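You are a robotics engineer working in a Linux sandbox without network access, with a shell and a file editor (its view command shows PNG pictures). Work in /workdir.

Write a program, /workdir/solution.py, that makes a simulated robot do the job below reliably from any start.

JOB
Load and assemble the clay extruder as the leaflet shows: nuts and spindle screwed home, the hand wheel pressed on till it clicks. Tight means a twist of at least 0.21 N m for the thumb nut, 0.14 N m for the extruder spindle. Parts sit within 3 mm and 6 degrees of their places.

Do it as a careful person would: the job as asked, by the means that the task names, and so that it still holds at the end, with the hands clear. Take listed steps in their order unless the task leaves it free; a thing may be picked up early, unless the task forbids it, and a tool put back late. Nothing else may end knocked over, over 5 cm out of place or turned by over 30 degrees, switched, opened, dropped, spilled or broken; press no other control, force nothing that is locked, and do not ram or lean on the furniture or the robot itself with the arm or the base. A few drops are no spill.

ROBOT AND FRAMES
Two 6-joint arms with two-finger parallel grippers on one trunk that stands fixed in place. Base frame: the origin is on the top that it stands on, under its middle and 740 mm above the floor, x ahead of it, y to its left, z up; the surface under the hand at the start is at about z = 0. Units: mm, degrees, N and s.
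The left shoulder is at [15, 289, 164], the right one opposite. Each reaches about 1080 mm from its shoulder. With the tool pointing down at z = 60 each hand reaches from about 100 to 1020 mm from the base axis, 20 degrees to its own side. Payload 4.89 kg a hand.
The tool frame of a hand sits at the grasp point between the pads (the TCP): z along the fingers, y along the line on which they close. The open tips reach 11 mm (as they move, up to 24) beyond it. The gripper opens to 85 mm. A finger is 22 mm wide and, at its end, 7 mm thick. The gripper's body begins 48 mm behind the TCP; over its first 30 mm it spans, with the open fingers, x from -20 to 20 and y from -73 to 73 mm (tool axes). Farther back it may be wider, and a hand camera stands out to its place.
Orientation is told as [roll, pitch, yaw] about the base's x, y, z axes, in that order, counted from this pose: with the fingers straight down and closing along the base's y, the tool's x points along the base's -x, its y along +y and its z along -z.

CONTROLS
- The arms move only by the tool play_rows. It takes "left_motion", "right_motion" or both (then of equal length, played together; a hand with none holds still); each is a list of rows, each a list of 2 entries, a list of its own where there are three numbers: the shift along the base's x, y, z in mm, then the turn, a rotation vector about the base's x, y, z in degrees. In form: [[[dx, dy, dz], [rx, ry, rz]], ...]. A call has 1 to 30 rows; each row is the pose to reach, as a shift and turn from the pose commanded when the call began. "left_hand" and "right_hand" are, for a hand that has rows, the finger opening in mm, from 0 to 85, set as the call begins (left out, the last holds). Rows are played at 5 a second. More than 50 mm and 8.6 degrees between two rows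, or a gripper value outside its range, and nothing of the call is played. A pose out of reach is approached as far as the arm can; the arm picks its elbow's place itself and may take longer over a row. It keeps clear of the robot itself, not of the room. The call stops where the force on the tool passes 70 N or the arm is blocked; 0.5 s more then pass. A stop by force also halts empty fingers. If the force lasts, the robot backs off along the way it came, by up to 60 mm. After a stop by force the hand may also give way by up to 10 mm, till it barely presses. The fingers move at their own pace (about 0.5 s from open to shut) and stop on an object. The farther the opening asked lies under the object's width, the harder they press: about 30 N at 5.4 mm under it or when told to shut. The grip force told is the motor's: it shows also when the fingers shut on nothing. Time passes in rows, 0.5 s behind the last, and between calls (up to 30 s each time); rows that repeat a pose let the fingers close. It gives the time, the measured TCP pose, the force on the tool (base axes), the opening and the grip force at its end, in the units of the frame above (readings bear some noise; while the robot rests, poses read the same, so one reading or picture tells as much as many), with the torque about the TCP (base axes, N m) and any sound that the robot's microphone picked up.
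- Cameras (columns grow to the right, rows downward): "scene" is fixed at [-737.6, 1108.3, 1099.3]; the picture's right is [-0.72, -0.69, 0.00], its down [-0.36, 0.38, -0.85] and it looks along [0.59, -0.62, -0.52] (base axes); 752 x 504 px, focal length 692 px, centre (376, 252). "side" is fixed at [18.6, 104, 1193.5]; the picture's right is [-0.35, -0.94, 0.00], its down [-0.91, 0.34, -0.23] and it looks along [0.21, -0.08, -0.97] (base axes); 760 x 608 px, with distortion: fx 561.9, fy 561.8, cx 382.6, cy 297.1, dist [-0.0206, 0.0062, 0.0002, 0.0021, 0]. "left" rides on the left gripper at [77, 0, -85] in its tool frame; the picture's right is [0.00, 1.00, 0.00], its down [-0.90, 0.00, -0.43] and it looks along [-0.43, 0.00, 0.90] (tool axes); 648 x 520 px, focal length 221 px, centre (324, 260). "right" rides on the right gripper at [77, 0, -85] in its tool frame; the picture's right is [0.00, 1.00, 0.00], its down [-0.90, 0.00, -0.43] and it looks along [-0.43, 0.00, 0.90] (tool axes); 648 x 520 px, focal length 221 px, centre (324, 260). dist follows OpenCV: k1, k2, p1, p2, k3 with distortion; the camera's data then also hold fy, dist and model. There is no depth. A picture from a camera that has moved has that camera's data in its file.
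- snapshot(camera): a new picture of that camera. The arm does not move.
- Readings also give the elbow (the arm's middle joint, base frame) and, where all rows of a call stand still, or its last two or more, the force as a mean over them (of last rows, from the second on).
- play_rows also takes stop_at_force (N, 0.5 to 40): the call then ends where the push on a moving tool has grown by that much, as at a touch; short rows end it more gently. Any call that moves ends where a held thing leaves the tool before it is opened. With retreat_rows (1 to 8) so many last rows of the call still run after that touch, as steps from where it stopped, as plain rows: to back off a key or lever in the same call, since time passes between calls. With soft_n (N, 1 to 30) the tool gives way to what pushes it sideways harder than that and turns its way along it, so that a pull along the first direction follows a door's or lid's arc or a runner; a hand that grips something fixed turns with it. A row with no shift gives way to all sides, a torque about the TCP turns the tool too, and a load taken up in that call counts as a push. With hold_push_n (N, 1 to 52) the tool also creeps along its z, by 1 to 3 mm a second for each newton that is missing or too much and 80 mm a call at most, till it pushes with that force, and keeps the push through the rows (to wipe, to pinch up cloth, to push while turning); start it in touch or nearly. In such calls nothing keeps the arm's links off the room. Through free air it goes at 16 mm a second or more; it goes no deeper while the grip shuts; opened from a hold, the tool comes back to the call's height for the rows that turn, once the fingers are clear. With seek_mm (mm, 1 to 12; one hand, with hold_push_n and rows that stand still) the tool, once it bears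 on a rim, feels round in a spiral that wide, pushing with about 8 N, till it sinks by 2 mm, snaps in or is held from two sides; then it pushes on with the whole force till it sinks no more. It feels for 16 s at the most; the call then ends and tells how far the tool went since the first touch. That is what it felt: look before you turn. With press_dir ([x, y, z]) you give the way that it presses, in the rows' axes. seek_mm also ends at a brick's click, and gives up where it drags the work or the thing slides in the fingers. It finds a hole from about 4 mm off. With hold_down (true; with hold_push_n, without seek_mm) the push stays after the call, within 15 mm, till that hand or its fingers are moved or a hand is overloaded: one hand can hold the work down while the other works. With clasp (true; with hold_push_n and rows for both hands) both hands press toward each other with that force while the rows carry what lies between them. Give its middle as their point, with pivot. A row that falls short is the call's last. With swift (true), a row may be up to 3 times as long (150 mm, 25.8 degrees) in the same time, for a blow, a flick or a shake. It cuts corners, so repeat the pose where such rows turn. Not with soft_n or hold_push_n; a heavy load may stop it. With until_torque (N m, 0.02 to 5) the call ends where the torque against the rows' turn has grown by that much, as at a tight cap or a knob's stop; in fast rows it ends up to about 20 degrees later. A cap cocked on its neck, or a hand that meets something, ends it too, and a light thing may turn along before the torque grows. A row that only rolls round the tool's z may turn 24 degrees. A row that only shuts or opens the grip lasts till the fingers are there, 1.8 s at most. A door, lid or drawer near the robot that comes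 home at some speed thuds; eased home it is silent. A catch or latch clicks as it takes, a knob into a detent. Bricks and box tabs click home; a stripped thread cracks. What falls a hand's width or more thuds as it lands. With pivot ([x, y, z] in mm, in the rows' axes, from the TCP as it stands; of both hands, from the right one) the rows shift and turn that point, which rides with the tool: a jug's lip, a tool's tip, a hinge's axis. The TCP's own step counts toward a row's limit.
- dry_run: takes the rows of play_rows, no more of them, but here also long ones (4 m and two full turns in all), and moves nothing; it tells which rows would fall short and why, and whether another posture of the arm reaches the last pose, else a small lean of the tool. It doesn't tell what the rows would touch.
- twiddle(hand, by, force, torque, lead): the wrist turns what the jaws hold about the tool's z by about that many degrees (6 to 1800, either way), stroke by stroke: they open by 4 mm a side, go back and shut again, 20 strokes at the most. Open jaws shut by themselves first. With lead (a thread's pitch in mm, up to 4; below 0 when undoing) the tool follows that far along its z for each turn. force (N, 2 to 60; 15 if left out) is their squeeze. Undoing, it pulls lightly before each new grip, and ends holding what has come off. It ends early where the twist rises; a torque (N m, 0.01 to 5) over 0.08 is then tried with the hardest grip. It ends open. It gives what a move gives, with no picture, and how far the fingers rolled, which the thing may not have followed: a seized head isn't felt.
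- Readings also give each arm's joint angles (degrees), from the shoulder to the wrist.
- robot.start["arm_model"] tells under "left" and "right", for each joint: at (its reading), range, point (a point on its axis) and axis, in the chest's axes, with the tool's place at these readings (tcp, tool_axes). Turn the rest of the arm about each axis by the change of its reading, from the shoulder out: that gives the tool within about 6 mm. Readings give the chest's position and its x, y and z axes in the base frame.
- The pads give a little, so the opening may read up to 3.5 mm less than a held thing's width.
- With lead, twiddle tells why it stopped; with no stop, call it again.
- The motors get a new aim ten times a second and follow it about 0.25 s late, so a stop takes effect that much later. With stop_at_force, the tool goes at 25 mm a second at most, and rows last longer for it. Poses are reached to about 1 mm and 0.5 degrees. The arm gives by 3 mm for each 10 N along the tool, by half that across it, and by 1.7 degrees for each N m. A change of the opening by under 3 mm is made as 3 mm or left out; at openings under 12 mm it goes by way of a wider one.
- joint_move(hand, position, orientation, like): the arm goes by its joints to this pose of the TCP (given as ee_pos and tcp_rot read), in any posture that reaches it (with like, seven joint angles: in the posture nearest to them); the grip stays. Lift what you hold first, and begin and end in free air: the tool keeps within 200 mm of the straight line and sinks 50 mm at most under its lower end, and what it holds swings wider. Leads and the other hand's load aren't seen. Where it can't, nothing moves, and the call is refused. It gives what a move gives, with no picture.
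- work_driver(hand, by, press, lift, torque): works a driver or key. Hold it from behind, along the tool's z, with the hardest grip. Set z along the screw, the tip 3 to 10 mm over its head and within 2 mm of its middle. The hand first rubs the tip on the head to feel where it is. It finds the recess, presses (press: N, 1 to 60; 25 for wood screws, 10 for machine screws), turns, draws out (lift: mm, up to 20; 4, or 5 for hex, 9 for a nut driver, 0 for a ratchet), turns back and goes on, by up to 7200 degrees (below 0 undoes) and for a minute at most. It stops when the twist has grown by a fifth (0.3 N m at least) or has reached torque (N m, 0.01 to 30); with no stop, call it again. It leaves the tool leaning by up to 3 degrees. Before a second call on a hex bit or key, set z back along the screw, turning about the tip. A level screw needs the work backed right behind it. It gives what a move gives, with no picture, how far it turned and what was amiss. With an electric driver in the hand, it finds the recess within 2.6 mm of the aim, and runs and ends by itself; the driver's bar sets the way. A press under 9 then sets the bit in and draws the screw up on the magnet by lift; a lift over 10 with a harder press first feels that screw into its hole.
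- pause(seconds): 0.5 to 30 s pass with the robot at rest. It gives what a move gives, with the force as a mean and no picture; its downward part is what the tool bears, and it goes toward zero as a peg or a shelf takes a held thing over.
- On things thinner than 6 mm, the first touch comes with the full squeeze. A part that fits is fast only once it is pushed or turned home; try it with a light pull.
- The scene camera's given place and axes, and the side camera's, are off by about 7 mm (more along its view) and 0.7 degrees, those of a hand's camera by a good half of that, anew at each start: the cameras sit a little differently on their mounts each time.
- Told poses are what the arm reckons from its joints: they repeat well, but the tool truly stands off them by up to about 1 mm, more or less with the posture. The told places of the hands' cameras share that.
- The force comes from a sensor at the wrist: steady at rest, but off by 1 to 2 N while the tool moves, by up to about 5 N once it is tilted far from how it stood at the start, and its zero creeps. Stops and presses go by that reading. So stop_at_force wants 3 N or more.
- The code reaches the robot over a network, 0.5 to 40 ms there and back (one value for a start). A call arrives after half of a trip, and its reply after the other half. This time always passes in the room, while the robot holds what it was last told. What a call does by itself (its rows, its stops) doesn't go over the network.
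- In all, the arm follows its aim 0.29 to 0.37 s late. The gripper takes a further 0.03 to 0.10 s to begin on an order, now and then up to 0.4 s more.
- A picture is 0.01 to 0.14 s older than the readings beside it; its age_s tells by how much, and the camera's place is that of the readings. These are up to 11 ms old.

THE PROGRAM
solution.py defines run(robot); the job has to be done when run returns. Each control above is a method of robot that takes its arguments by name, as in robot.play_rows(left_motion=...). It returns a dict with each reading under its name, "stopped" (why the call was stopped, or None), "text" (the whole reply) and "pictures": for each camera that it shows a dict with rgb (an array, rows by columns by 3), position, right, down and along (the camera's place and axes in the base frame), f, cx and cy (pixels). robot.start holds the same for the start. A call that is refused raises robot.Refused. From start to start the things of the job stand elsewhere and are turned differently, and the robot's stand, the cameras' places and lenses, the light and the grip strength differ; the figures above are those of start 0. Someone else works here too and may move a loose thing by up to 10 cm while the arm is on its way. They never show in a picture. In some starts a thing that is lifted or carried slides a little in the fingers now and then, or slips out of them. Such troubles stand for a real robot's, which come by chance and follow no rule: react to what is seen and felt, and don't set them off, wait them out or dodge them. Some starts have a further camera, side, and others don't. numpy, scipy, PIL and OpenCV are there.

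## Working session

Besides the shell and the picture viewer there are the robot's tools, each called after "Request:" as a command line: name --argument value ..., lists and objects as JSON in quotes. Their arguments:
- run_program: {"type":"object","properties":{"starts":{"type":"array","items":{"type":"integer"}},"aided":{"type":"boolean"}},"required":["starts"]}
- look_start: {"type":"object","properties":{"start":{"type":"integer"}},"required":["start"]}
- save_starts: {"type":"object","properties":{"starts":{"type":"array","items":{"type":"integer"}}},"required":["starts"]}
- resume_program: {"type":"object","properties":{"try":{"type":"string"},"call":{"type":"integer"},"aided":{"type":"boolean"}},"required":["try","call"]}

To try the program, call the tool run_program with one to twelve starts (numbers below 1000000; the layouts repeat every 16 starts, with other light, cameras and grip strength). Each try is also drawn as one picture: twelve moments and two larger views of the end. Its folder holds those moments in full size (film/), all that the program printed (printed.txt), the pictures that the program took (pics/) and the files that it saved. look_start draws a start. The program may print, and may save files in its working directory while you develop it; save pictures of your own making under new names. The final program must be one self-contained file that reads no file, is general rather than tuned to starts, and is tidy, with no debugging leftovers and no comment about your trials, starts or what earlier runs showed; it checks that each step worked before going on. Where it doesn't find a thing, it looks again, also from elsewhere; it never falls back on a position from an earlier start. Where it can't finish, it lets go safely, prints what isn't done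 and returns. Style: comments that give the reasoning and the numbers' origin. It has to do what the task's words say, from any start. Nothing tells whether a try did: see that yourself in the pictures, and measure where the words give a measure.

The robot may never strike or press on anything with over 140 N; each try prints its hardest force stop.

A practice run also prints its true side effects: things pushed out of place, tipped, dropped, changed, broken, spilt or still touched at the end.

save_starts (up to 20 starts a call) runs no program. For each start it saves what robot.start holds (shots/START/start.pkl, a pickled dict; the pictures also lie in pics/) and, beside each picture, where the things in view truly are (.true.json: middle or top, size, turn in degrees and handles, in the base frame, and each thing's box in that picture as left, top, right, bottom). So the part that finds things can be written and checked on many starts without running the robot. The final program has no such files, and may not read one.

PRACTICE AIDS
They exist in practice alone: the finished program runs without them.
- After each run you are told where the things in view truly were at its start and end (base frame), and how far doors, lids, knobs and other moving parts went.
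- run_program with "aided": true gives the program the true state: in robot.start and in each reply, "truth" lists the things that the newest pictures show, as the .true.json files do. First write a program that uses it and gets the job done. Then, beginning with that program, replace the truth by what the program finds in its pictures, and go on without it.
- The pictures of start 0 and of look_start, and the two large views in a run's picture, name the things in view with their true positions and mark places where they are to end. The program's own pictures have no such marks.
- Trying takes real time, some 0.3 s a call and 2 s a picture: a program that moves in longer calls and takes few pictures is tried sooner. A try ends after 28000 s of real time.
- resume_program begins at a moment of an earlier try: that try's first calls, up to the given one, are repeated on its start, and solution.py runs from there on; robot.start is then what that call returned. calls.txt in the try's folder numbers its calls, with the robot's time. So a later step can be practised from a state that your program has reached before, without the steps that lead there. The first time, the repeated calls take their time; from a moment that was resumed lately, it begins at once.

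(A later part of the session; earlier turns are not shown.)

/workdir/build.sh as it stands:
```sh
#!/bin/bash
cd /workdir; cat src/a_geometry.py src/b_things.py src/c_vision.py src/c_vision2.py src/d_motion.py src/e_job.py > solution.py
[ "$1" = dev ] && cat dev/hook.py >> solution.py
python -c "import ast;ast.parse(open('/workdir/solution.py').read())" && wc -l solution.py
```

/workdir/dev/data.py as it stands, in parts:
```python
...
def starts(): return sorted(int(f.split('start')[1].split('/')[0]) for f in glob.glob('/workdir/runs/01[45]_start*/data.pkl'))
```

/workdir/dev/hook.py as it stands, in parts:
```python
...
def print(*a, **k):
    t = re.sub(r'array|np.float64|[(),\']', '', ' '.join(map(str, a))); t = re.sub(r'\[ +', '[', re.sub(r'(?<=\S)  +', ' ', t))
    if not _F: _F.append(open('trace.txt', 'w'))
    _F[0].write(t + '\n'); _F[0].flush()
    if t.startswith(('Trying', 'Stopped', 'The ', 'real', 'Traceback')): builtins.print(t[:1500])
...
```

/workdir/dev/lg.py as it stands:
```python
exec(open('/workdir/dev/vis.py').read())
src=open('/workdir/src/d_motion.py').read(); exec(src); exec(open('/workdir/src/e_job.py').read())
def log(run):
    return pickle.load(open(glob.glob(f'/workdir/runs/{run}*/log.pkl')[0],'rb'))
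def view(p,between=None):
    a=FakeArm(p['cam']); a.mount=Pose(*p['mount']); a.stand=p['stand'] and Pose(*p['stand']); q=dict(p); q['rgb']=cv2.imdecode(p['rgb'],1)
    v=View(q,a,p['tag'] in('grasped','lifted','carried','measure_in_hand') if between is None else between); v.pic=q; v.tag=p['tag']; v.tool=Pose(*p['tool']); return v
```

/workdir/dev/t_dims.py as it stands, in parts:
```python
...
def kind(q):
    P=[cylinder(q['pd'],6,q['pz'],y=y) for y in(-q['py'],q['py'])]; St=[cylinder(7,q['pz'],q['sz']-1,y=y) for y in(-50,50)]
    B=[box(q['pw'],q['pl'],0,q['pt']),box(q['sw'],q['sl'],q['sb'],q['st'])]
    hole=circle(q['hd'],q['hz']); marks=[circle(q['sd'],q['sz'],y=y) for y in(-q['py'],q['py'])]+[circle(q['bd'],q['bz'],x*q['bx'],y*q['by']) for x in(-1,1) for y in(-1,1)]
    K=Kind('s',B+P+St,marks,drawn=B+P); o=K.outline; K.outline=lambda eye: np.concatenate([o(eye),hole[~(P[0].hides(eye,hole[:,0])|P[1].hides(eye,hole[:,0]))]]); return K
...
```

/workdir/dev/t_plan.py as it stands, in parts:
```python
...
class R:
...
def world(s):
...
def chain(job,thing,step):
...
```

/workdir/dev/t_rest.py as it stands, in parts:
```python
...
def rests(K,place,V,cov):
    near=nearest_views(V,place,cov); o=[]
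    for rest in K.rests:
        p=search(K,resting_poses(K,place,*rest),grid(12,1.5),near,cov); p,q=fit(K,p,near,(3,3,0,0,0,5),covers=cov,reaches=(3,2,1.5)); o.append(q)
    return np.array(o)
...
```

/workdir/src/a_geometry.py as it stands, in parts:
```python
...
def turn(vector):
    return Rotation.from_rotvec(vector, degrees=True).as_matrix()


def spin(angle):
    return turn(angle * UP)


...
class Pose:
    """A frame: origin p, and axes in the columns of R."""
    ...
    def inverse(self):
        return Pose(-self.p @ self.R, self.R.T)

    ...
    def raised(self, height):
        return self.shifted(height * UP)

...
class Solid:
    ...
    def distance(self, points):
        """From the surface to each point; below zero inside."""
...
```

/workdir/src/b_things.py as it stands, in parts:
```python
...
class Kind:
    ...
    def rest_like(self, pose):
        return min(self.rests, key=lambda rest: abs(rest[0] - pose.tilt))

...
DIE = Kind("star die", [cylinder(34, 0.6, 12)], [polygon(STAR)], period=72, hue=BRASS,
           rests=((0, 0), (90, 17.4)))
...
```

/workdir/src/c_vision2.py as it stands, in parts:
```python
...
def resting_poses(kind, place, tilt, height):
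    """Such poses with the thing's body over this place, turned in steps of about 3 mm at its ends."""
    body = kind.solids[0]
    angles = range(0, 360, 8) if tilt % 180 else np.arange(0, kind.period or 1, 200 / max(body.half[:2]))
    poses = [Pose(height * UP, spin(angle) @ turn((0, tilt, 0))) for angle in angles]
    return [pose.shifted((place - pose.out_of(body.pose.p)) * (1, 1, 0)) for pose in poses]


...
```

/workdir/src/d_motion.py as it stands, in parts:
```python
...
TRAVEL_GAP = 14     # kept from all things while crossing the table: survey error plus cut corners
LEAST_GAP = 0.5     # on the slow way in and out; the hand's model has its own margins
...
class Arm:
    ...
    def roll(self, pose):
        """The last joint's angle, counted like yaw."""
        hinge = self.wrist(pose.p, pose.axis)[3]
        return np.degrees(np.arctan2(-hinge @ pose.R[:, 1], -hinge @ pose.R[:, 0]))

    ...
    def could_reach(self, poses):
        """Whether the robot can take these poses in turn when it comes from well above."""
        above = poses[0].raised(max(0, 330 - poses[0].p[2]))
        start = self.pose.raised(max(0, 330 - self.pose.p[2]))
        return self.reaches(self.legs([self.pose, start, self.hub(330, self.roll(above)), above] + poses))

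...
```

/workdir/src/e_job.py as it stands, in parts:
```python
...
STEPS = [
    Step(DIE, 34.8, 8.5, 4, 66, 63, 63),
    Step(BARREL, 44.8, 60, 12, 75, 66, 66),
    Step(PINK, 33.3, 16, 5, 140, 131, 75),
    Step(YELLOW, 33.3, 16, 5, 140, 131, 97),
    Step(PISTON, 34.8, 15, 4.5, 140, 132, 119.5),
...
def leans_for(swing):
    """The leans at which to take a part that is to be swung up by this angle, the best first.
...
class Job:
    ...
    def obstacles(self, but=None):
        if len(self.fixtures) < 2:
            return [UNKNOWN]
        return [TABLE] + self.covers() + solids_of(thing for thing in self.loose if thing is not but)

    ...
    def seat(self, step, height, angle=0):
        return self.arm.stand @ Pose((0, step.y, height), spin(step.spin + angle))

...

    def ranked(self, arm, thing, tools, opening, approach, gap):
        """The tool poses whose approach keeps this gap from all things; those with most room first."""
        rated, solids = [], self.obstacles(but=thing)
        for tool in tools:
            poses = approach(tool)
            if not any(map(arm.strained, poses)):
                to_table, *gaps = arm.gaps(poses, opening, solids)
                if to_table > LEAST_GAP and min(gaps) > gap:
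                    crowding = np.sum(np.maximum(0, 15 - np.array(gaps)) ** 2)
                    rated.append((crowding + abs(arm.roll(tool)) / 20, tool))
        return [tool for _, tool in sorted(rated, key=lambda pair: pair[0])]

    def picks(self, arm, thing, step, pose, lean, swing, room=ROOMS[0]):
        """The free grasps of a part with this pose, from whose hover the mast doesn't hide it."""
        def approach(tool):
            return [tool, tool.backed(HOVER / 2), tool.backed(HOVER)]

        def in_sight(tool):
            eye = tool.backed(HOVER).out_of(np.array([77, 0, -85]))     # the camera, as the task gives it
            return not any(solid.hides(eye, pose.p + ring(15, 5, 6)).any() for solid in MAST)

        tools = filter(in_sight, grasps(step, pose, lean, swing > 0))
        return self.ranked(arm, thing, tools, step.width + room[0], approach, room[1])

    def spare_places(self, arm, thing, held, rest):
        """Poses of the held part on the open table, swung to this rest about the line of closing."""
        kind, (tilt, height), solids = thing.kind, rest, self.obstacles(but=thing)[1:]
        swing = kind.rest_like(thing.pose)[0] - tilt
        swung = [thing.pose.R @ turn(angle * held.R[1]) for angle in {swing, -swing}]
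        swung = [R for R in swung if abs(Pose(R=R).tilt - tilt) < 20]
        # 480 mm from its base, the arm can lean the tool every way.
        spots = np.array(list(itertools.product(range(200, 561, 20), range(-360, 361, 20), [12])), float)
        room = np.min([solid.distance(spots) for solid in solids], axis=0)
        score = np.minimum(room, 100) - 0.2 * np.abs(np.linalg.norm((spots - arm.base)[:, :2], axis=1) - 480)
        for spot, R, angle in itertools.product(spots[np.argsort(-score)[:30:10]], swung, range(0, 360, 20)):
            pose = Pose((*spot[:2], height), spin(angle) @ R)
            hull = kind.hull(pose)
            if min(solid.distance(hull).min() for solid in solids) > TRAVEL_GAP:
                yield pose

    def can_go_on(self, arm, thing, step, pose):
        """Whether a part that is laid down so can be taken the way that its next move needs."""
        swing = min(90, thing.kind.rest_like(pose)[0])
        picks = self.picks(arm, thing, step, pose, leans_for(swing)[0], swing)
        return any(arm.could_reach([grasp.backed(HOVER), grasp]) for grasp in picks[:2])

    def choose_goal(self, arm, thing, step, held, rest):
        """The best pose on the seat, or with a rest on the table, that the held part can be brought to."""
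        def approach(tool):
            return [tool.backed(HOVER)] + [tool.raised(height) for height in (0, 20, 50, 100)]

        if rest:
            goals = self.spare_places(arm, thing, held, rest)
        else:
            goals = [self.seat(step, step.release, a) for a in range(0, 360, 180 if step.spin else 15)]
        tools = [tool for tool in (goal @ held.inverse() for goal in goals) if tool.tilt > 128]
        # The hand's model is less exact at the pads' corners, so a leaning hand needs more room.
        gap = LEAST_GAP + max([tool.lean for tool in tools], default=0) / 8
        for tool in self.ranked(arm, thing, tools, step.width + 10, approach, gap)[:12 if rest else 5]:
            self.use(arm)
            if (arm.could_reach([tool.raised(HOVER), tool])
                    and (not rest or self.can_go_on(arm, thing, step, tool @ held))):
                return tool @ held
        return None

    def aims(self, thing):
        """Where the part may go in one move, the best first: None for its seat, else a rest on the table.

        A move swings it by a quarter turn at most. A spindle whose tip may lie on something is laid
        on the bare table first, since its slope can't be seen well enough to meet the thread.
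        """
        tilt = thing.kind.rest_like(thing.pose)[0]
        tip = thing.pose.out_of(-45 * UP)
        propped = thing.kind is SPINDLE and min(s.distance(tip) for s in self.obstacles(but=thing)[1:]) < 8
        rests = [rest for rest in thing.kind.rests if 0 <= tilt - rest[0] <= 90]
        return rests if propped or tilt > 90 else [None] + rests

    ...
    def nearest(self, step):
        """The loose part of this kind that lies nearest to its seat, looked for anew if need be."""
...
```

```bash
cd /workdir && cat > dev/ed.py <<'E'
def sub(f, a, b):
    s=open(f).read(); assert s.count(a)==1, (f,a,s.count(a)); open(f,'w').write(s.replace(a,b))
def between(f, a, b, new):
    s=open(f).read(); assert s.count(a)==1, (f,a,s.count(a)); i=s.index(a); j=s.index(b,i) if b else len(s); open(f,'w').write(s[:i]+new+s[j:])
G,T,V,W,M,J=['/workdir/src/'+n+'.py' for n in ('a_geometry','b_things','c_vision','c_vision2','d_motion','e_job')]
E
python - <<'E'
exec(open('/workdir/dev/ed.py').read())
between(J,'    def ranked(','    def picks(','''    def ranked(self, arm, thing, tools, openings, approach, gap):
        """The tool poses whose approach keeps this gap from all things; those with most room first."""
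        rated, solids = [], self.obstacles(but=thing)
        for tool in tools:
            poses = approach(tool)
            if not any(map(arm.strained, poses)):
                gaps = np.min([arm.gaps(poses, opening, solids) for opening in openings], axis=0)
                if gaps[0] > LEAST_GAP and gaps[1:].min() > gap:        # the table comes first
                    crowding = np.sum(np.maximum(0, 15 - gaps[1:]) ** 2)
                    rated.append((crowding + abs(arm.roll(tool)) / 20, tool))
        return [tool for _, tool in sorted(rated, key=lambda pair: pair[0])]

''')
sub(J,'tools, step.width + room[0], approach, room[1])','tools, [step.width + room[0]], approach, room[1])')
between(J,'    def spare_places(','    def can_go_on(','''    def spare_spots(self, arm, thing):
        """The three best places on the open table. 480 mm from its base, the arm can lean every way."""
        spots = np.array(list(itertools.product(range(200, 561, 20), range(-360, 361, 20), [12])), float)
        room = np.min([solid.distance(spots) for solid in self.obstacles(but=thing)[1:]], axis=0)
        reach, way = (np.linalg.norm((spots - place)[:, :2], axis=1) for place in (arm.base, arm.stand.p))
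        score = np.minimum(room, 90) - 0.2 * np.abs(reach - 480) - 0.05 * way
        for _ in range(3):
            spot = spots[np.argmax(score)]
            yield spot
            score[np.linalg.norm(spots - spot, axis=1) < 60] = -np.inf

    def laid(self, thing, held, spot, rest):
        """Free poses of the held part at this spot, swung to this rest about the line of closing."""
        kind, (tilt, height), solids = thing.kind, rest, self.obstacles(but=thing)[1:]
        swing = kind.rest_like(thing.pose)[0] - tilt
        for way, angle in itertools.product({swing, -swing}, range(0, 360, 20)):
            pose = Pose((*spot[:2], height), spin(angle) @ thing.pose.R @ turn(way * held.R[1]))
            hull = kind.hull(pose)
            if abs(pose.tilt - tilt) < 20 and min(s.distance(hull).min() for s in solids) > TRAVEL_GAP:
                yield pose

''')
between(J,'''        if rest:
            goals = self.spare''','    def aims(','''        if rest:
            choices = (self.laid(thing, held, spot, rest) for spot in self.spare_spots(arm, thing))
        else:
            choices = [[self.seat(step, step.release, a) for a in range(0, 360, 180 if step.spin else 15)]]
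        for goals in choices:
            tools = [tool for tool in (goal @ held.inverse() for goal in goals) if tool.tilt > 128]
            # The hand's model rounds the pads' corners off, so a leaning hand needs more room.
            gap = LEAST_GAP + max([tool.lean for tool in tools], default=0) / 8
            for tool in self.ranked(arm, thing, tools, (step.width, step.width + 10), approach, gap)[:8]:
                if (arm.could_reach([tool.raised(HOVER), tool])
                        and (not rest or self.can_go_on(arm, thing, step, tool @ held))):
                    return tool @ held
        return None

''')
E
(python dev/t_plan.py 0 > tmp/ra.txt 2>&1 & python dev/t_plan.py 1 > tmp/rb.txt 2>&1; wait); cat tmp/ra.txt tmp/rb.txt
cat > dev/t_plan2.py <<'E'
__name__='x'; exec(open('/workdir/dev/t_plan.py').read())
rng=np.random.default_rng(int(sys.argv[1])); res={}
for s in starts()[int(sys.argv[1])::2]:
    job=world(s)
    for step in STEPS:
        thing=job.nearest(step); K=step.kind
        for rest in K.rests:
          for k in range(2):
            for _ in range(100):
                xy=job.arm.stand.p[:2]+rng.normal(0,110,2); P=resting_poses(K,np.r_[xy,0],*rest); p=P[rng.integers(len(P))]
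                if min(x.distance(K.hull(p)).min() for x in job.obstacles(but=thing)[1:])>1: break
            thing.pose=p; c=chain(job,thing,step); res.setdefault((K.name,rest[0]),[]).append(c if '**' not in c else c+f'@{s}:{(p.p-job.arm.stand.p)[:2].round()}')
        thing.pose=job.seat(step,step.home); job.loose.remove(thing); job.fitted.append(thing)
for k,v in res.items(): print(k,len(v),v[0],v[5],[c for c in v if '**' in c])
E
time (python dev/t_plan2.py 0 > tmp/ra.txt 2>&1 & python dev/t_plan2.py 1 > tmp/rb.txt 2>&1; wait); cat tmp/ra.txt tmp/rb.txt
```

```text
16 sta:r35>0(500,-240)r0 bar:r0 pin:l20>0(400,140)l0 yel:l0 pis:r0 yok:r0 thu:r20 thu:r0 spi:r0>80(460,-160)r35 han:r0 51 4
18 sta:r35>0(540,-360)r0 bar:l0 pin:l0 yel:l0 pis:l0 yok:r0 thu:r0 thu:r0 spi:r35 han:r0 37 3
20 sta:l0 bar:l0 pin:l35>0(400,80)l0 yel:l0 pis:r0 yok:r0 thu:r20 thu:r0 spi:r0>80(460,-160)r35 han:r35 32 2
22 sta:l0 bar:l0 pin:l0 yel:l0 pis:l0 yok:r0 thu:l0 thu:l0 spi:r35 han:r0 20 1
24 sta:l20>0(280,180)l0 bar:l0 pin:l0 yel:l20>0(380,140)l0 pis:r0 yok:r0 thu:l0 thu:r0 spi:r35 han:r0 56 5
26 sta:r0 bar:l20 pin:l0 yel:l0 pis:r0 yok:r0 thu:r20 thu:r0 spi:r35 han:r0 20 1
28 sta:l0 bar:l0 pin:l0 yel:l0 pis:r0 yok:r0 thu:r0 thu:r0 spi:r50 han:r0 20 1
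30 sta:l0 bar:l0 pin:l20>0(400,120)l0 yel:r0 pis:r0 yok:r0 thu:r0 thu:r0 spi:l35 han:l0 33 2
17 sta:l0 bar:r0 pin:l20>0(400,0)l0 yel:r0 pis:r20>0(400,-20)r0 yok:r0 thu:r0 thu:r20 spi:l0>80(400,-0)l35 han:r35 53 4
19 sta:l0 bar:l0 pin:r0 yel:l0 pis:r35>0(340,-20)r0 yok:r0 thu:r0 thu:r0 spi:l35 han:r20 29 2
21 sta:r20>0(420,-100)r0 bar:l0 pin:l0 yel:r0 pis:l0 yok:r0 thu:r0 thu:l0 spi:r0>80(400,-80)r35 han:l0 46 4
23 sta:l0t bar:l0 pin:r0 yel:r0 pis:r0 yok:r0 thu:r0 thu:l0 spi:r35 han:r0 30 2
25 sta:r0 bar:l0 pin:l0 yel:l0 pis:l0 yok:l20 thu:r0 thu:r0 spi:r35 han:r0 20 1
27 sta:l35>0(360,-140)r0 bar:l0 pin:l0 yel:l0 pis:l0 yok:l0 thu:r0 thu:r20 spi:r0>80(400,-80)r35 han:r0 33 2
29 sta:l0 bar:l0 pin:l20>0(360,220)l0 yel:l0 pis:r0 yok:r0 thu:r0 thu:r0 spi:r35 han:r20 33 2
31 sta:l20>0(360,40)l0 bar:l0 pin:l0 yel:l0 pis:r20>0(520,-300)r0 yok:r0 thu:r0 thu:r0 spi:r20>80(480,-180)r35 han:r0 61 5
('star die', 0) 16 r0 r0t []
('star die', 90) 16 r0t>90(500,-240)r48>0(500,-240)r0 r48>0(520,-280)r0 ['**NONE@28:[-72. -19.]', 'r20>90(480,-200)r0>90(480,-200)r0>90(480,-200)r0>90(480,-200)r0>90(480,-200)**LOOP@30:[ -11. -191.]']
('barrel', 0) 16 r0 r0 []
('barrel', 90) 16 r0>90(500,-240)r48 l40t>0(400,80)l0 ['**NONE@24:[-77.  49.]']
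('pink billet', 0) 16 r0 l0 []
('pink billet', 90) 16 **NONE@16:[-29. 170.] r20>90(520,-280)r40>0(520,-280)r0 ['**NONE@16:[-29. 170.]']
('yellow billet', 0) 16 r0 r0 []
('yellow billet', 90) 16 r40>0(500,-240)r0 l40>0(400,80)l0 ['**NONE@24:[ 87. -57.]']
('piston', 0) 16 r0 l0 []
('piston', 90) 16 **NONE@16:[-69. -51.] r20>90(500,-220)r40>0(500,-220)r0 ['**NONE@16:[-69. -51.]', '**NONE@24:[ -16. -133.]', '**NONE@26:[77. -2.]']
('yoke', 0) 16 l0 l0 []
('thumb nut', 0) 32 r0 l0 []
('thumb nut', 90) 32 r0>90(460,-160)r40 r40 ['**NONE@20:[-331.  -93.]', '**NONE@26:[116.  92.]', '**NONE@26:[-68. -14.]']
('thumb nut', 180) 32 r48>90(460,-160)r40 l48>90(440,60)l40 []
('spindle', 80) 16 r0>80(460,-160)r35 r35 []
('hand wheel', 0) 16 r0 r0 []
('hand wheel', 90) 16 l0>90(400,80)l40 l0>90(400,80)l40 ['**NONE@22:[-72. -41.]']
('hand wheel', 180) 16 r40>90(460,-160)r40 r40>90(460,-160)r40 []
('star die', 0) 16 l0 r0 []
('star die', 90) 16 r0>90(520,-320)r48>0(520,-320)r0 **NONE@21:[  50. -141.] ['**NONE@21:[  50. -141.]', '**NONE@31:[ -37. -121.]']
('barrel', 0) 16 l0 r0 []
('barrel', 90) 16 **NONE@17:[257.  54.] l48 ['**NONE@17:[257.  54.]', '**NONE@21:[76. 44.]', '**NONE@23:[-173.  -88.]', '**NONE@29:[86. 92.]', '**NONE@31:[-125.    1.]', '**NONE@31:[-185.  -64.]']
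('pink billet', 0) 16 r0 l0 []
('pink billet', 90) 16 r40>0(400,-20)r0 l0>90(400,-40)l40>0(520,120)l0 ['**NONE@17:[ 75. -65.]', '**NONE@25:[-55. -33.]', '**NONE@29:[74.  3.]']
('yellow billet', 0) 16 r0 r0 ['**NONE@19:[-74.  -3.]']
('yellow billet', 90) 16 r20>90(400,-20)r40>0(400,-20)r0 r40t>0(400,-80)r0 ['**NONE@19:[-81. -20.]', '**NONE@27:[-66.  -7.]']
('piston', 0) 16 r0 r0 []
('piston', 90) 16 **NONE@17:[ 37. 103.] l20>90(400,-40)l40>0(520,120)l0 ['**NONE@17:[ 37. 103.]', '**NONE@27:[-93.  -8.]', '**NONE@29:[95. 70.]']
('yoke', 0) 16 r0 l0 ['**NONE@27:[ 66. -70.]']
('thumb nut', 0) 32 r20 l20 []
('thumb nut', 90) 32 r0>90(400,-80)r40 r40 ['**NONE@19:[-89.  17.]', '**NONE@27:[-43. 422.]']
('thumb nut', 180) 32 r48>90(400,-80)r40 **NONE@19:[-150.    3.] ['**NONE@19:[-150.    3.]']
('spindle', 80) 16 r20>80(400,-80)r35 r0>80(400,-80)r35 []
('hand wheel', 0) 16 l20 l0 []
('hand wheel', 90) 16 r0>90(400,-80)r40 l40 []
('hand wheel', 180) 16 r40>90(440,-140)r40 r48t>90(400,-80)r40 []
real	2m33.028s
user	4m43.395s
sys	0m1.670s
```

```bash
cd /workdir && python - <<'E'
exec(open('/workdir/dev/ed.py').read())
sub(J,"picks = self.picks(arm, thing, step, pose, leans_for(swing)[0], swing)","picks = self.picks(arm, thing, step, pose, swing and leans_for(swing)[1], swing)")
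E
cat > dev/t_plan3.py <<'E'
__name__='x'; exec(open('/workdir/dev/t_plan.py').read())
job=world(30); step=STEPS[0]; thing=job.nearest(step)
for p in resting_poses(DIE,job.arm.stand.p+(-11,-191,0),*DIE.rests[1])[::6]:
    thing.pose=p; print(chain(job,thing,step))
E
python dev/t_plan3.py; ./build.sh dev
```

```text
**NONE
**NONE
r0>90(480,-200)r48>0(480,-200)r0
r48>0(480,-200)r0
**NONE
**NONE
r0>90(480,-200)r48>0(480,-200)r0
r0>90(480,-200)r48>0(480,-200)r0
1364 solution.py
```

Request:
run_program --starts '[32,33,34,35,36,37,38,39,40,41,43,47]' --aided true

```text
start 32: the program ran to its end; ended at 1261 s after 713 calls; force stops 0; side effects: none; picture: runs/019_start32/film.png
truly, at the start (base frame, mm): star die middle [95.0, 28.0, 6.0], turned 18.0 degrees; extruder barrel middle [429.0, 5.0, 37.0], turned -76.0 degrees; pink clay billet middle [293.0, 327.0, 11.0], turned -26.0 degrees; yellow clay billet middle [316.0, 74.0, 11.0], turned 41.0 degrees; extruder piston middle [339.0, -209.0, 10.0], turned 179.0 degrees; extruder yoke middle [496.0, -122.0, 5.0], turned 176.0 degrees; thumb nut middle [235.0, -247.0, 8.0], turned -174.0 degrees; thumb nut middle [403.0, -519.0, 8.0], turned 71.0 degrees; extruder spindle middle [154.0, -136.0, 11.0], turned 167.0 degrees; hand wheel middle [401.0, -296.0, 10.0], turned 28.0 degrees; leaflet middle [603.0, 189.0, 133.0], turned -97.0 degrees; spindle rest middle [295.0, -420.0, 12.0], turned -90.0 degrees
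truly, at the end (base frame, mm): star die middle [315.0, -85.0, 69.0], turned -109.0 degrees; extruder barrel middle [315.0, -85.0, 103.0], turned -106.0 degrees; pink clay billet middle [314.0, -86.0, 86.0], turned -109.0 degrees; yellow clay billet middle [313.0, -85.0, 108.0], turned 28.0 degrees; extruder piston middle [315.0, -85.0, 129.0], turned 167.0 degrees; extruder yoke middle [315.0, -85.0, 145.0], turned -90.0 degrees; thumb nut middle [315.0, -135.0, 158.0], turned -119.0 degrees; thumb nut middle [315.0, -35.0, 158.0], turned -160.0 degrees; extruder spindle middle [315.0, -85.0, 175.0], turned -152.0 degrees; hand wheel middle [315.0, -85.0, 209.0], turned 59.0 degrees; spindle rest middle [295.0, -420.0, 12.0], turned -90.0 degrees; blue clay billet middle [335.0, 240.0, 11.0], turned -90.0 degrees; leaflet middle [603.0, 189.0, 133.0], turned -97.0 degrees
The extruder is loaded and assembled.
real 686

start 33: the program ran to its end; ended at 1304 s after 754 calls; force stops 0; side effects: none; picture: runs/019_start33/film.png
truly, at the start (base frame, mm): star die middle [135.0, 109.0, 6.0], turned 43.0 degrees; extruder barrel middle [370.0, -101.0, 37.0], turned 169.0 degrees; pink clay billet middle [185.0, 275.0, 11.0], turned 106.0 degrees; yellow clay billet middle [286.0, -171.0, 11.0], turned -37.0 degrees; extruder piston middle [275.0, -290.0, 10.0], turned -117.0 degrees; extruder yoke middle [454.0, -181.0, 5.0], turned -67.0 degrees; thumb nut middle [86.0, -50.0, 8.0], turned 162.0 degrees; thumb nut middle [154.0, 1.0, 8.0], turned -163.0 degrees; extruder spindle middle [-3.0, -233.0, 11.0], turned -157.0 degrees; hand wheel middle [188.0, -457.0, 10.0], turned 94.0 degrees; leaflet middle [470.0, 302.0, 133.0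], turned -106.0 degrees
truly, at the end (base frame, mm): star die middle [265.0, -35.0, 69.0], turned -34.0 degrees; extruder barrel middle [266.0, -35.0, 103.0], turned -160.0 degrees; pink clay billet middle [266.0, -34.0, 86.0], turned -39.0 degrees; yellow clay billet middle [267.0, -36.0, 108.0], turned -24.0 degrees; extruder yoke middle [266.0, -35.0, 145.0], turned 90.0 degrees; thumb nut middle [265.0, 15.0, 158.0], turned -94.0 degrees; thumb nut middle [265.0, -85.0, 158.0], turned 74.0 degrees; extruder spindle middle [266.0, -35.0, 175.0], turned -145.0 degrees; hand wheel middle [266.0, -35.0, 209.0], turned 165.0 degrees; leaflet middle [470.0, 302.0, 133.0], turned -106.0 degrees; spindle rest middle [245.0, -370.0, 12.0], turned -90.0 degrees; blue clay billet middle [285.0, 290.0, 11.0], turned -90.0 degrees
The extruder is loaded and assembled.
real 747

start 34: the program ran to its end; ended at 1149 s after 643 calls; force stops 0; side effects: none; picture: runs/019_start34/film.png
truly, at the start (base frame, mm): star die middle [109.0, -1.0, 6.0], turned -77.0 degrees; extruder barrel middle [142.0, 205.0, 37.0], turned 4.0 degrees; pink clay billet middle [241.0, 166.0, 11.0], turned -44.0 degrees; yellow clay billet middle [430.0, 23.0, 11.0], turned -30.0 degrees; extruder piston middle [203.0, 71.0, 10.0], turned -42.0 degrees; extruder yoke middle [344.0, -229.0, 5.0], turned 170.0 degrees; thumb nut middle [222.0, -2.0, 8.0], turned -99.0 degrees; thumb nut middle [256.0, -122.0, 8.0], turned 146.0 degrees; extruder spindle middle [483.0, -265.0, 11.0], turned -94.0 degrees; hand wheel middle [486.0, -79.0, 10.0], turned -90.0 degrees; leaflet middle [573.0, 331.0, 133.0], turned -81.0 degrees; spindle rest middle [295.0, -320.0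, 12.0], turned -90.0 degrees; blue clay billet middle [335.0, 340.0, 11.0], turned -90.0 degrees
truly, at the end (base frame, mm): star die middle [315.0, 15.0, 69.0], turned -119.0 degrees; extruder barrel middle [315.0, 15.0, 103.0], turned -25.0 degrees; pink clay billet middle [315.0, 15.0, 86.0], turned -54.0 degrees; yellow clay billet middle [314.0, 15.0, 108.0], turned -36.0 degrees; extruder piston middle [315.0, 16.0, 129.0], turned -41.0 degrees; extruder yoke middle [315.0, 15.0, 145.0], turned -90.0 degrees; thumb nut middle [315.0, -35.0, 158.0], turned -130.0 degrees; thumb nut middle [315.0, 65.0, 158.0], turned 147.0 degrees; extruder spindle middle [315.0, 15.0, 175.0], turned -118.0 degrees; hand wheel middle [315.0, 15.0, 209.0], turned -75.0 degrees; leaflet middle [573.0, 331.0, 133.0], turned -81.0 degrees; blue clay billet middle [335.0, 340.0, 11.0], turned -90.0 degrees; spindle rest middle [295.0, -320.0, 12.0], turned -90.0 degrees; ribbon die middle [235.0, 235.0, 6.0], turned -90.0 degrees
The extruder is loaded and assembled.
real 634

start 35: the program ran to its end; ended at 1346 s after 838 calls; force stops 0; side effects: none; picture: runs/019_start35/film.png
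truly, at the start (base frame, mm): star die middle [306.0, 232.0, 6.0], turned 70.0 degrees; extruder barrel middle [31.0, 144.0, 37.0], turned 110.0 degrees; pink clay billet middle [196.0, 208.0, 11.0], turned 90.0 degrees; yellow clay billet middle [326.0, 70.0, 11.0], turned -114.0 degrees; extruder piston middle [95.0, 13.0, 10.0], turned 117.0 degrees; extruder yoke middle [379.0, -112.0, 5.0], turned -145.0 degrees; thumb nut middle [352.0, -414.0, 8.0], turned 16.0 degrees; thumb nut middle [195.0, -111.0, 8.0], turned 73.0 degrees; extruder spindle middle [106.0, -196.0, 11.0], turned -157.0 degrees; hand wheel middle [263.0, -256.0, 10.0], turned -93.0 degrees; leaflet middle [498.0, 286.0, 133.0], turned -96.0 degrees
truly, at the end (base frame, mm): star die middle [215.0, 15.0, 69.0], turned 26.0 degrees; extruder barrel middle [215.0, 15.0, 103.0], turned 111.0 degrees; pink clay billet middle [216.0, 16.0, 86.0], turned 64.0 degrees; yellow clay billet middle [214.0, 15.0, 108.0], turned -122.0 degrees; extruder piston middle [215.0, 15.0, 129.0], turned 39.0 degrees; extruder yoke middle [215.0, 14.0, 145.0], turned -90.0 degrees; thumb nut middle [215.0, 65.0, 158.0], turned 143.0 degrees; thumb nut middle [215.0, -35.0, 158.0], turned -128.0 degrees; extruder spindle middle [215.0, 14.0, 175.0], turned -104.0 degrees; hand wheel middle [215.0, 14.0, 209.0], turned -45.0 degrees; leaflet middle [498.0, 286.0, 133.0], turned -96.0 degrees; blue clay billet middle [235.0, 340.0, 11.0], turned -90.0 degrees; spindle rest middle [195.0, -320.0, 12.0], turned -90.0 degrees
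The extruder is loaded and assembled.
real 648

start 36: the program ran to its end; ended at 1193 s after 648 calls; force stops 0; side effects: none; picture: runs/019_start36/film.png
truly, at the start (base frame, mm): star die middle [320.0, 134.0, 6.0], turned 170.0 degrees; extruder barrel middle [191.0, -7.0, 37.0], turned 114.0 degrees; pink clay billet middle [141.0, 293.0, 11.0], turned -123.0 degrees; yellow clay billet middle [421.0, -45.0, 11.0], turned -122.0 degrees; extruder piston middle [482.0, -163.0, 10.0], turned 79.0 degrees; extruder yoke middle [367.0, -250.0, 5.0], turned 145.0 degrees; thumb nut middle [440.0, -108.0, 8.0], turned -136.0 degrees; thumb nut middle [243.0, -104.0, 8.0], turned -49.0 degrees; extruder spindle middle [175.0, -185.0, 11.0], turned -179.0 degrees; hand wheel middle [214.0, -484.0, 10.0], turned -1.0 degrees; leaflet middle [582.0, 166.0, 133.0], turned -83.0 degrees; blue clay billet middle [335.0, 240.0, 11.0], turned -90.0 degrees
truly, at the end (base frame, mm): star die middle [315.0, -85.0, 69.0], turned 141.0 degrees; extruder barrel middle [315.0, -85.0, 103.0], turned 114.0 degrees; pink clay billet middle [315.0, -85.0, 86.0], turned -139.0 degrees; yellow clay billet middle [315.0, -87.0, 108.0], turned -124.0 degrees; extruder piston middle [314.0, -85.0, 129.0], turned 107.0 degrees; extruder yoke middle [315.0, -84.0, 145.0], turned -90.0 degrees; thumb nut middle [315.0, -35.0, 158.0], turned 135.0 degrees; thumb nut middle [315.0, -135.0, 158.0], turned -110.0 degrees; extruder spindle middle [315.0, -84.0, 175.0], turned -152.0 degrees; hand wheel middle [315.0, -84.0, 209.0], turned 15.0 degrees; spindle rest middle [295.0, -420.0, 12.0], turned -90.0 degrees; blue clay billet middle [335.0, 240.0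, 11.0], turned -90.0 degrees; leaflet middle [582.0, 166.0, 133.0], turned -83.0 degrees; clay flower middle [265.0, 732.0, 29.0], turned -90.0 degrees
The extruder is loaded and assembled.
real 657

start 37: the program ran to its end; ended at 1395 s after 947 calls; force stops 0; side effects: none; picture: runs/019_start37/film.png
truly, at the start (base frame, mm): star die middle [94.0, -61.0, 6.0], turned 50.0 degrees; extruder barrel middle [289.0, 207.0, 37.0], turned -134.0 degrees; pink clay billet middle [368.0, -2.0, 11.0], turned 40.0 degrees; yellow clay billet middle [149.0, 218.0, 11.0], turned 93.0 degrees; extruder piston middle [130.0, 53.0, 10.0], turned -71.0 degrees; extruder yoke middle [461.0, -206.0, 5.0], turned 178.0 degrees; thumb nut middle [234.0, -101.0, 8.0], turned -159.0 degrees; thumb nut middle [439.0, 64.0, 8.0], turned 9.0 degrees; extruder spindle middle [303.0, -126.0, 11.0], turned -127.0 degrees; hand wheel middle [143.0, -167.0, 10.0], turned -142.0 degrees; leaflet middle [509.0, 419.0, 133.0], turned -92.0 degrees; spindle rest middle [245.0, -270.0, 12.0], turned -90.0 degrees
truly, at the end (base frame, mm): star die middle [265.0, 65.0, 69.0], turned -93.0 degrees; extruder barrel middle [266.0, 65.0, 103.0], turned -163.0 degrees; pink clay billet middle [266.0, 67.0, 86.0], turned 74.0 degrees; yellow clay billet middle [265.0, 66.0, 108.0], turned 96.0 degrees; extruder piston middle [266.0, 65.0, 129.0], turned -102.0 degrees; extruder yoke middle [265.0, 65.0, 145.0], turned -89.0 degrees; thumb nut middle [265.0, 115.0, 158.0], turned 154.0 degrees; thumb nut middle [265.0, 15.0, 158.0], turned -26.0 degrees; extruder spindle middle [265.0, 65.0, 175.0], turned -141.0 degrees; hand wheel middle [265.0, 65.0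, 209.0], turned -135.0 degrees; leaflet middle [509.0, 419.0, 133.0], turned -92.0 degrees; blue clay billet middle [285.0, 390.0, 11.0], turned -90.0 degrees; spindle rest middle [245.0, -270.0, 12.0], turned -90.0 degrees; ribbon die middle [185.0, 285.0, 6.0], turned -90.0 degrees
Trying again: the fingers didnt get the thumb nut.
The extruder is loaded and assembled.
real 840

start 38: the program ran to its end; ended at 1186 s after 580 calls; force stops 0; side effects: none; picture: runs/019_start38/film.png
truly, at the start (base frame, mm): star die middle [398.0, 174.0, 6.0], turned -119.0 degrees; extruder barrel middle [307.0, 300.0, 37.0], turned 75.0 degrees; pink clay billet middle [106.0, 111.0, 11.0], turned -105.0 degrees; yellow clay billet middle [389.0, 268.0, 11.0], turned 170.0 degrees; extruder piston middle [242.0, 221.0, 10.0], turned -45.0 degrees; extruder yoke middle [352.0, -136.0, 5.0], turned 156.0 degrees; thumb nut middle [226.0, 146.0, 8.0], turned -19.0 degrees; thumb nut middle [161.0, 45.0, 8.0], turned 142.0 degrees; extruder spindle middle [211.0, -150.0, 11.0], turned -162.0 degrees; hand wheel middle [484.0, -38.0, 10.0], turned -175.0 degrees; leaflet middle [596.0, 356.0, 133.0], turned -97.0 degrees; blue clay billet middle [335.0, 440.0, 11.0], turned -90.0 degrees
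truly, at the end (base frame, mm): star die middle [315.0, 115.0, 69.0], turned -27.0 degrees; extruder barrel middle [315.0, 115.0, 103.0], turned 15.0 degrees; pink clay billet middle [314.0, 115.0, 86.0], turned -91.0 degrees; yellow clay billet middle [314.0, 114.0, 108.0], turned 124.0 degrees; extruder piston middle [316.0, 115.0, 129.0], turned -77.0 degrees; extruder yoke middle [314.0, 115.0, 145.0], turned -90.0 degrees; thumb nut middle [315.0, 65.0, 158.0], turned -116.0 degrees; thumb nut middle [315.0, 165.0, 158.0], turned 135.0 degrees; extruder spindle middle [314.0, 115.0, 175.0], turned -117.0 degrees; hand wheel middle [314.0, 115.0, 209.0], turned -149.0 degrees; leaflet middle [596.0, 356.0, 133.0], turned -97.0 degrees; blue clay billet middle [335.0, 440.0, 11.0], turned -90.0 degrees; ribbon die middle [235.0, 335.0, 6.0], turned -90.0 degrees; spindle rest middle [295.0, -220.0, 12.0], turned -90.0 degrees
The extruder is loaded and assembled.
real 659

start 39: the program ran to its end; ended at 1371 s after 840 calls; force stops 0; side effects: none; picture: runs/019_start39/film.png
truly, at the start (base frame, mm): star die middle [129.0, 34.0, 6.0], turned -66.0 degrees; extruder barrel middle [349.0, 209.0, 37.0], turned -77.0 degrees; pink clay billet middle [166.0, 200.0, 11.0], turned -73.0 degrees; yellow clay billet middle [382.0, -140.0, 11.0], turned -164.0 degrees; extruder piston middle [559.0, -206.0, 10.0], turned -46.0 degrees; extruder yoke middle [493.0, -56.0, 5.0], turned -13.0 degrees; thumb nut middle [207.0, 84.0, 8.0], turned 55.0 degrees; thumb nut middle [209.0, -3.0, 8.0], turned -146.0 degrees; extruder spindle middle [188.0, -234.0, 11.0], turned -117.0 degrees; hand wheel middle [208.0, -80.0, 10.0], turned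 8.0 degrees; leaflet middle [593.0, 276.0, 133.0], turned -86.0 degrees; blue clay billet middle [335.0, 340.0, 11.0], turned -90.0 degrees; ribbon die middle [235.0, 235.0, 6.0], turned -90.0 degrees
truly, at the end (base frame, mm): star die middle [315.0, 16.0, 69.0], turned 2.0 degrees; extruder barrel middle [315.0, 15.0, 103.0], turned -122.0 degrees; pink clay billet middle [316.0, 17.0, 86.0], turned -66.0 degrees; yellow clay billet middle [317.0, 16.0, 108.0], turned -148.0 degrees; extruder piston middle [315.0, 15.0, 129.0], turned -11.0 degrees; extruder yoke middle [315.0, 15.0, 145.0], turned -90.0 degrees; thumb nut middle [315.0, 65.0, 158.0], turned 56.0 degrees; thumb nut middle [315.0, -35.0, 158.0], turned -165.0 degrees; extruder spindle middle [315.0, 15.0, 175.0], turned -143.0 degrees; hand wheel middle [315.0, 15.0, 209.0], turned 1.0 degrees; blue clay billet middle [335.0, 340.0, 11.0], turned -90.0 degrees; leaflet middle [593.0, 276.0, 133.0], turned -86.0 degrees; spindle rest middle [295.0, -320.0, 12.0], turned -90.0 degrees; ribbon die middle [235.0, 235.0, 6.0], turned -90.0 degrees
Trying again: the right hand was stopped on its way: stopped in row 4 right hand: the held thing left the tool; the commanded pose is now the measured one.
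The extruder is loaded and assembled.
real 770

start 40: the program ran to its end; ended at 1228 s after 717 calls; force stops 0; side effects: none; picture: runs/019_start40/film.png
truly, at the start (base frame, mm): star die middle [116.0, 228.0, 6.0], turned 55.0 degrees; extruder barrel middle [395.0, 171.0, 37.0], turned 107.0 degrees; pink clay billet middle [379.0, 82.0, 11.0], turned -138.0 degrees; yellow clay billet middle [132.0, 3.0, 11.0], turned 95.0 degrees; extruder piston middle [277.0, -141.0, 10.0], turned 171.0 degrees; extruder yoke middle [404.0, -181.0, 5.0], turned -105.0 degrees; thumb nut middle [172.0, 125.0, 8.0], turned 86.0 degrees; thumb nut middle [291.0, -237.0, 8.0], turned 66.0 degrees; extruder spindle middle [196.0, -134.0, 11.0], turned 177.0 degrees; hand wheel middle [402.0, -59.0, 10.0], turned -106.0 degrees; leaflet middle [563.0, 283.0, 133.0], turned -90.0 degrees; blue clay billet middle [285.0, 340.0, 11.0], turned -90.0 degrees
truly, at the end (base frame, mm): star die middle [265.0, 15.0, 69.0], turned 23.0 degrees; extruder barrel middle [265.0, 15.0, 103.0], turned 63.0 degrees; pink clay billet middle [266.0, 15.0, 86.0], turned -147.0 degrees; yellow clay billet middle [264.0, 17.0, 108.0], turned 77.0 degrees; extruder piston middle [266.0, 15.0, 129.0], turned -170.0 degrees; extruder yoke middle [265.0, 15.0, 145.0], turned -90.0 degrees; thumb nut middle [265.0, -35.0, 158.0], turned 65.0 degrees; thumb nut middle [265.0, 65.0, 158.0], turned 31.0 degrees; extruder spindle middle [265.0, 15.0, 175.0], turned -120.0 degrees; hand wheel middle [265.0, 15.0, 209.0], turned -90.0 degrees; leaflet middle [563.0, 283.0, 133.0], turned -90.0 degrees; blue clay billet middle [285.0, 340.0, 11.0], turned -90.0 degrees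; spindle rest middle [245.0, -320.0, 12.0], turned -90.0 degrees; ribbon die middle [185.0, 235.0, 6.0], turned -90.0 degrees
The extruder is loaded and assembled.
real 689

start 41: the program ran to its end; ended at 1099 s after 571 calls; force stops 0; side effects: none; picture: runs/019_start41/film.png
truly, at the start (base frame, mm): star die middle [431.0, 27.0, 6.0], turned 40.0 degrees; extruder barrel middle [429.0, 126.0, 37.0], turned 69.0 degrees; pink clay billet middle [148.0, 124.0, 11.0], turned 52.0 degrees; yellow clay billet middle [414.0, 384.0, 11.0], turned 37.0 degrees; extruder piston middle [220.0, 90.0, 10.0], turned -114.0 degrees; extruder yoke middle [158.0, 16.0, 5.0], turned 98.0 degrees; thumb nut middle [116.0, -117.0, 8.0], turned 139.0 degrees; thumb nut middle [406.0, -76.0, 8.0], turned -35.0 degrees; extruder spindle middle [384.0, -274.0, 11.0], turned -27.0 degrees; hand wheel middle [328.0, -37.0, 10.0], turned -149.0 degrees; leaflet middle [566.0, 404.0, 133.0], turned -94.0 degrees; spindle rest middle [295.0, -220.0, 12.0], turned -90.0 degrees
truly, at the end (base frame, mm): star die middle [315.0, 116.0, 69.0], turned 25.0 degrees; extruder barrel middle [315.0, 116.0, 103.0], turned 9.0 degrees; pink clay billet middle [316.0, 116.0, 86.0], turned 60.0 degrees; yellow clay billet middle [315.0, 116.0, 108.0], turned -23.0 degrees; extruder piston middle [315.0, 115.0, 129.0], turned -125.0 degrees; extruder yoke middle [315.0, 115.0, 145.0], turned 90.0 degrees; thumb nut middle [315.0, 165.0, 158.0], turned 105.0 degrees; thumb nut middle [315.0, 65.0, 158.0], turned -51.0 degrees; extruder spindle middle [315.0, 115.0, 175.0], turned -118.0 degrees; hand wheel middle [315.0, 115.0, 209.0], turned -150.0 degrees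; leaflet middle [566.0, 404.0, 133.0], turned -94.0 degrees; blue clay billet middle [335.0, 440.0, 11.0], turned -90.0 degrees; ribbon die middle [235.0, 335.0, 6.0], turned -90.0 degrees; spindle rest middle [295.0, -220.0, 12.0], turned -90.0 degrees
The extruder is loaded and assembled.
real 573

start 43: the program ran to its end; ended at 1167 s after 654 calls; force stops 0; side effects: none; picture: runs/019_start43/film.png
truly, at the start (base frame, mm): star die middle [178.0, 396.0, 6.0], turned -25.0 degrees; extruder barrel middle [-7.0, 156.0, 37.0], turned -9.0 degrees; pink clay billet middle [70.0, 104.0, 11.0], turned -120.0 degrees; yellow clay billet middle [250.0, 214.0, 11.0], turned -41.0 degrees; extruder piston middle [181.0, 144.0, 10.0], turned -172.0 degrees; extruder yoke middle [408.0, -40.0, 5.0], turned -7.0 degrees; thumb nut middle [401.0, -339.0, 8.0], turned -78.0 degrees; thumb nut middle [245.0, -412.0, 8.0], turned -102.0 degrees; extruder spindle middle [241.0, -210.0, 11.0], turned -39.0 degrees; hand wheel middle [190.0, -116.0, 10.0], turned -86.0 degrees; leaflet middle [472.0, 243.0, 133.0], turned -87.0 degrees; blue clay billet middle [285.0, 340.0, 11.0], turned -90.0 degrees
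truly, at the end (base frame, mm): star die middle [264.0, 15.0, 69.0], turned -44.0 degrees; extruder barrel middle [264.0, 15.0, 103.0], turned 7.0 degrees; pink clay billet middle [265.0, 16.0, 86.0], turned -96.0 degrees; yellow clay billet middle [264.0, 14.0, 108.0], turned -73.0 degrees; extruder piston middle [264.0, 15.0, 129.0], turned -171.0 degrees; extruder yoke middle [265.0, 15.0, 145.0], turned -90.0 degrees; thumb nut middle [265.0, -35.0, 158.0], turned 0.0 degrees; thumb nut middle [265.0, 65.0, 158.0], turned 17.0 degrees; extruder spindle middle [265.0, 15.0, 175.0], turned -116.0 degrees; hand wheel middle [265.0, 15.0, 209.0], turned -89.0 degrees; leaflet middle [472.0, 243.0, 133.0], turned -87.0 degrees; blue clay billet middle [285.0, 340.0, 11.0], turned -90.0 degrees; spindle rest middle [245.0, -320.0, 12.0], turned -90.0 degrees; ribbon die middle [185.0, 235.0, 6.0], turned -90.0 degrees
The extruder is loaded and assembled.
real 678

start 47: the program ran to its end; ended at 752 s after 637 calls; force stops 0; side effects: none; picture: runs/019_start47/film.png
truly, at the start (base frame, mm): star die middle [59.0, 75.0, 6.0], turned 171.0 degrees; extruder barrel middle [247.0, 98.0, 37.0], turned 97.0 degrees; pink clay billet middle [282.0, 183.0, 11.0], turned 172.0 degrees; yellow clay billet middle [390.0, -14.0, 11.0], turned -87.0 degrees; extruder piston middle [228.0, -273.0, 10.0], turned 153.0 degrees; extruder yoke middle [525.0, -175.0, 5.0], turned -163.0 degrees; thumb nut middle [264.0, -157.0, 8.0], turned -130.0 degrees; thumb nut middle [338.0, -178.0, 8.0], turned -9.0 degrees; extruder spindle middle [328.0, -110.0, 13.0], turned -83.0 degrees; hand wheel middle [427.0, -80.0, 10.0], turned -171.0 degrees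; leaflet middle [449.0, 288.0, 133.0], turned -89.0 degrees; spindle rest middle [245.0, -370.0, 12.0], turned -90.0 degrees
truly, at the end (base frame, mm): star die middle [265.0, -35.0, 69.0], turned -128.0 degrees; extruder barrel middle [265.0, -35.0, 103.0], turned 81.0 degrees; pink clay billet middle [266.0, -35.0, 86.0], turned 151.0 degrees; yellow clay billet middle [264.0, -35.0, 108.0], turned -83.0 degrees; extruder piston middle [265.0, -35.0, 129.0], turned -165.0 degrees; extruder yoke middle [265.0, -34.0, 155.0], turned -90.0 degrees; thumb nut middle [264.0, -157.0, 8.0], turned -130.0 degrees; thumb nut middle [338.0, -178.0, 8.0], turned -9.0 degrees; extruder spindle middle [328.0, -110.0, 13.0], turned -83.0 degrees; hand wheel middle [427.0, -80.0, 10.0], turned -171.0 degrees; leaflet middle [449.0, 288.0, 133.0], turned -89.0 degrees; spindle rest middle [245.0, -370.0, 12.0], turned -90.0 degrees; blue clay billet middle [285.0, 290.0, 11.0], turned -90.0 degrees
Stopped: the yoke doesnt go home. Not done: yoke thumb nut thumb nut spindle hand wheel.
real 507
```

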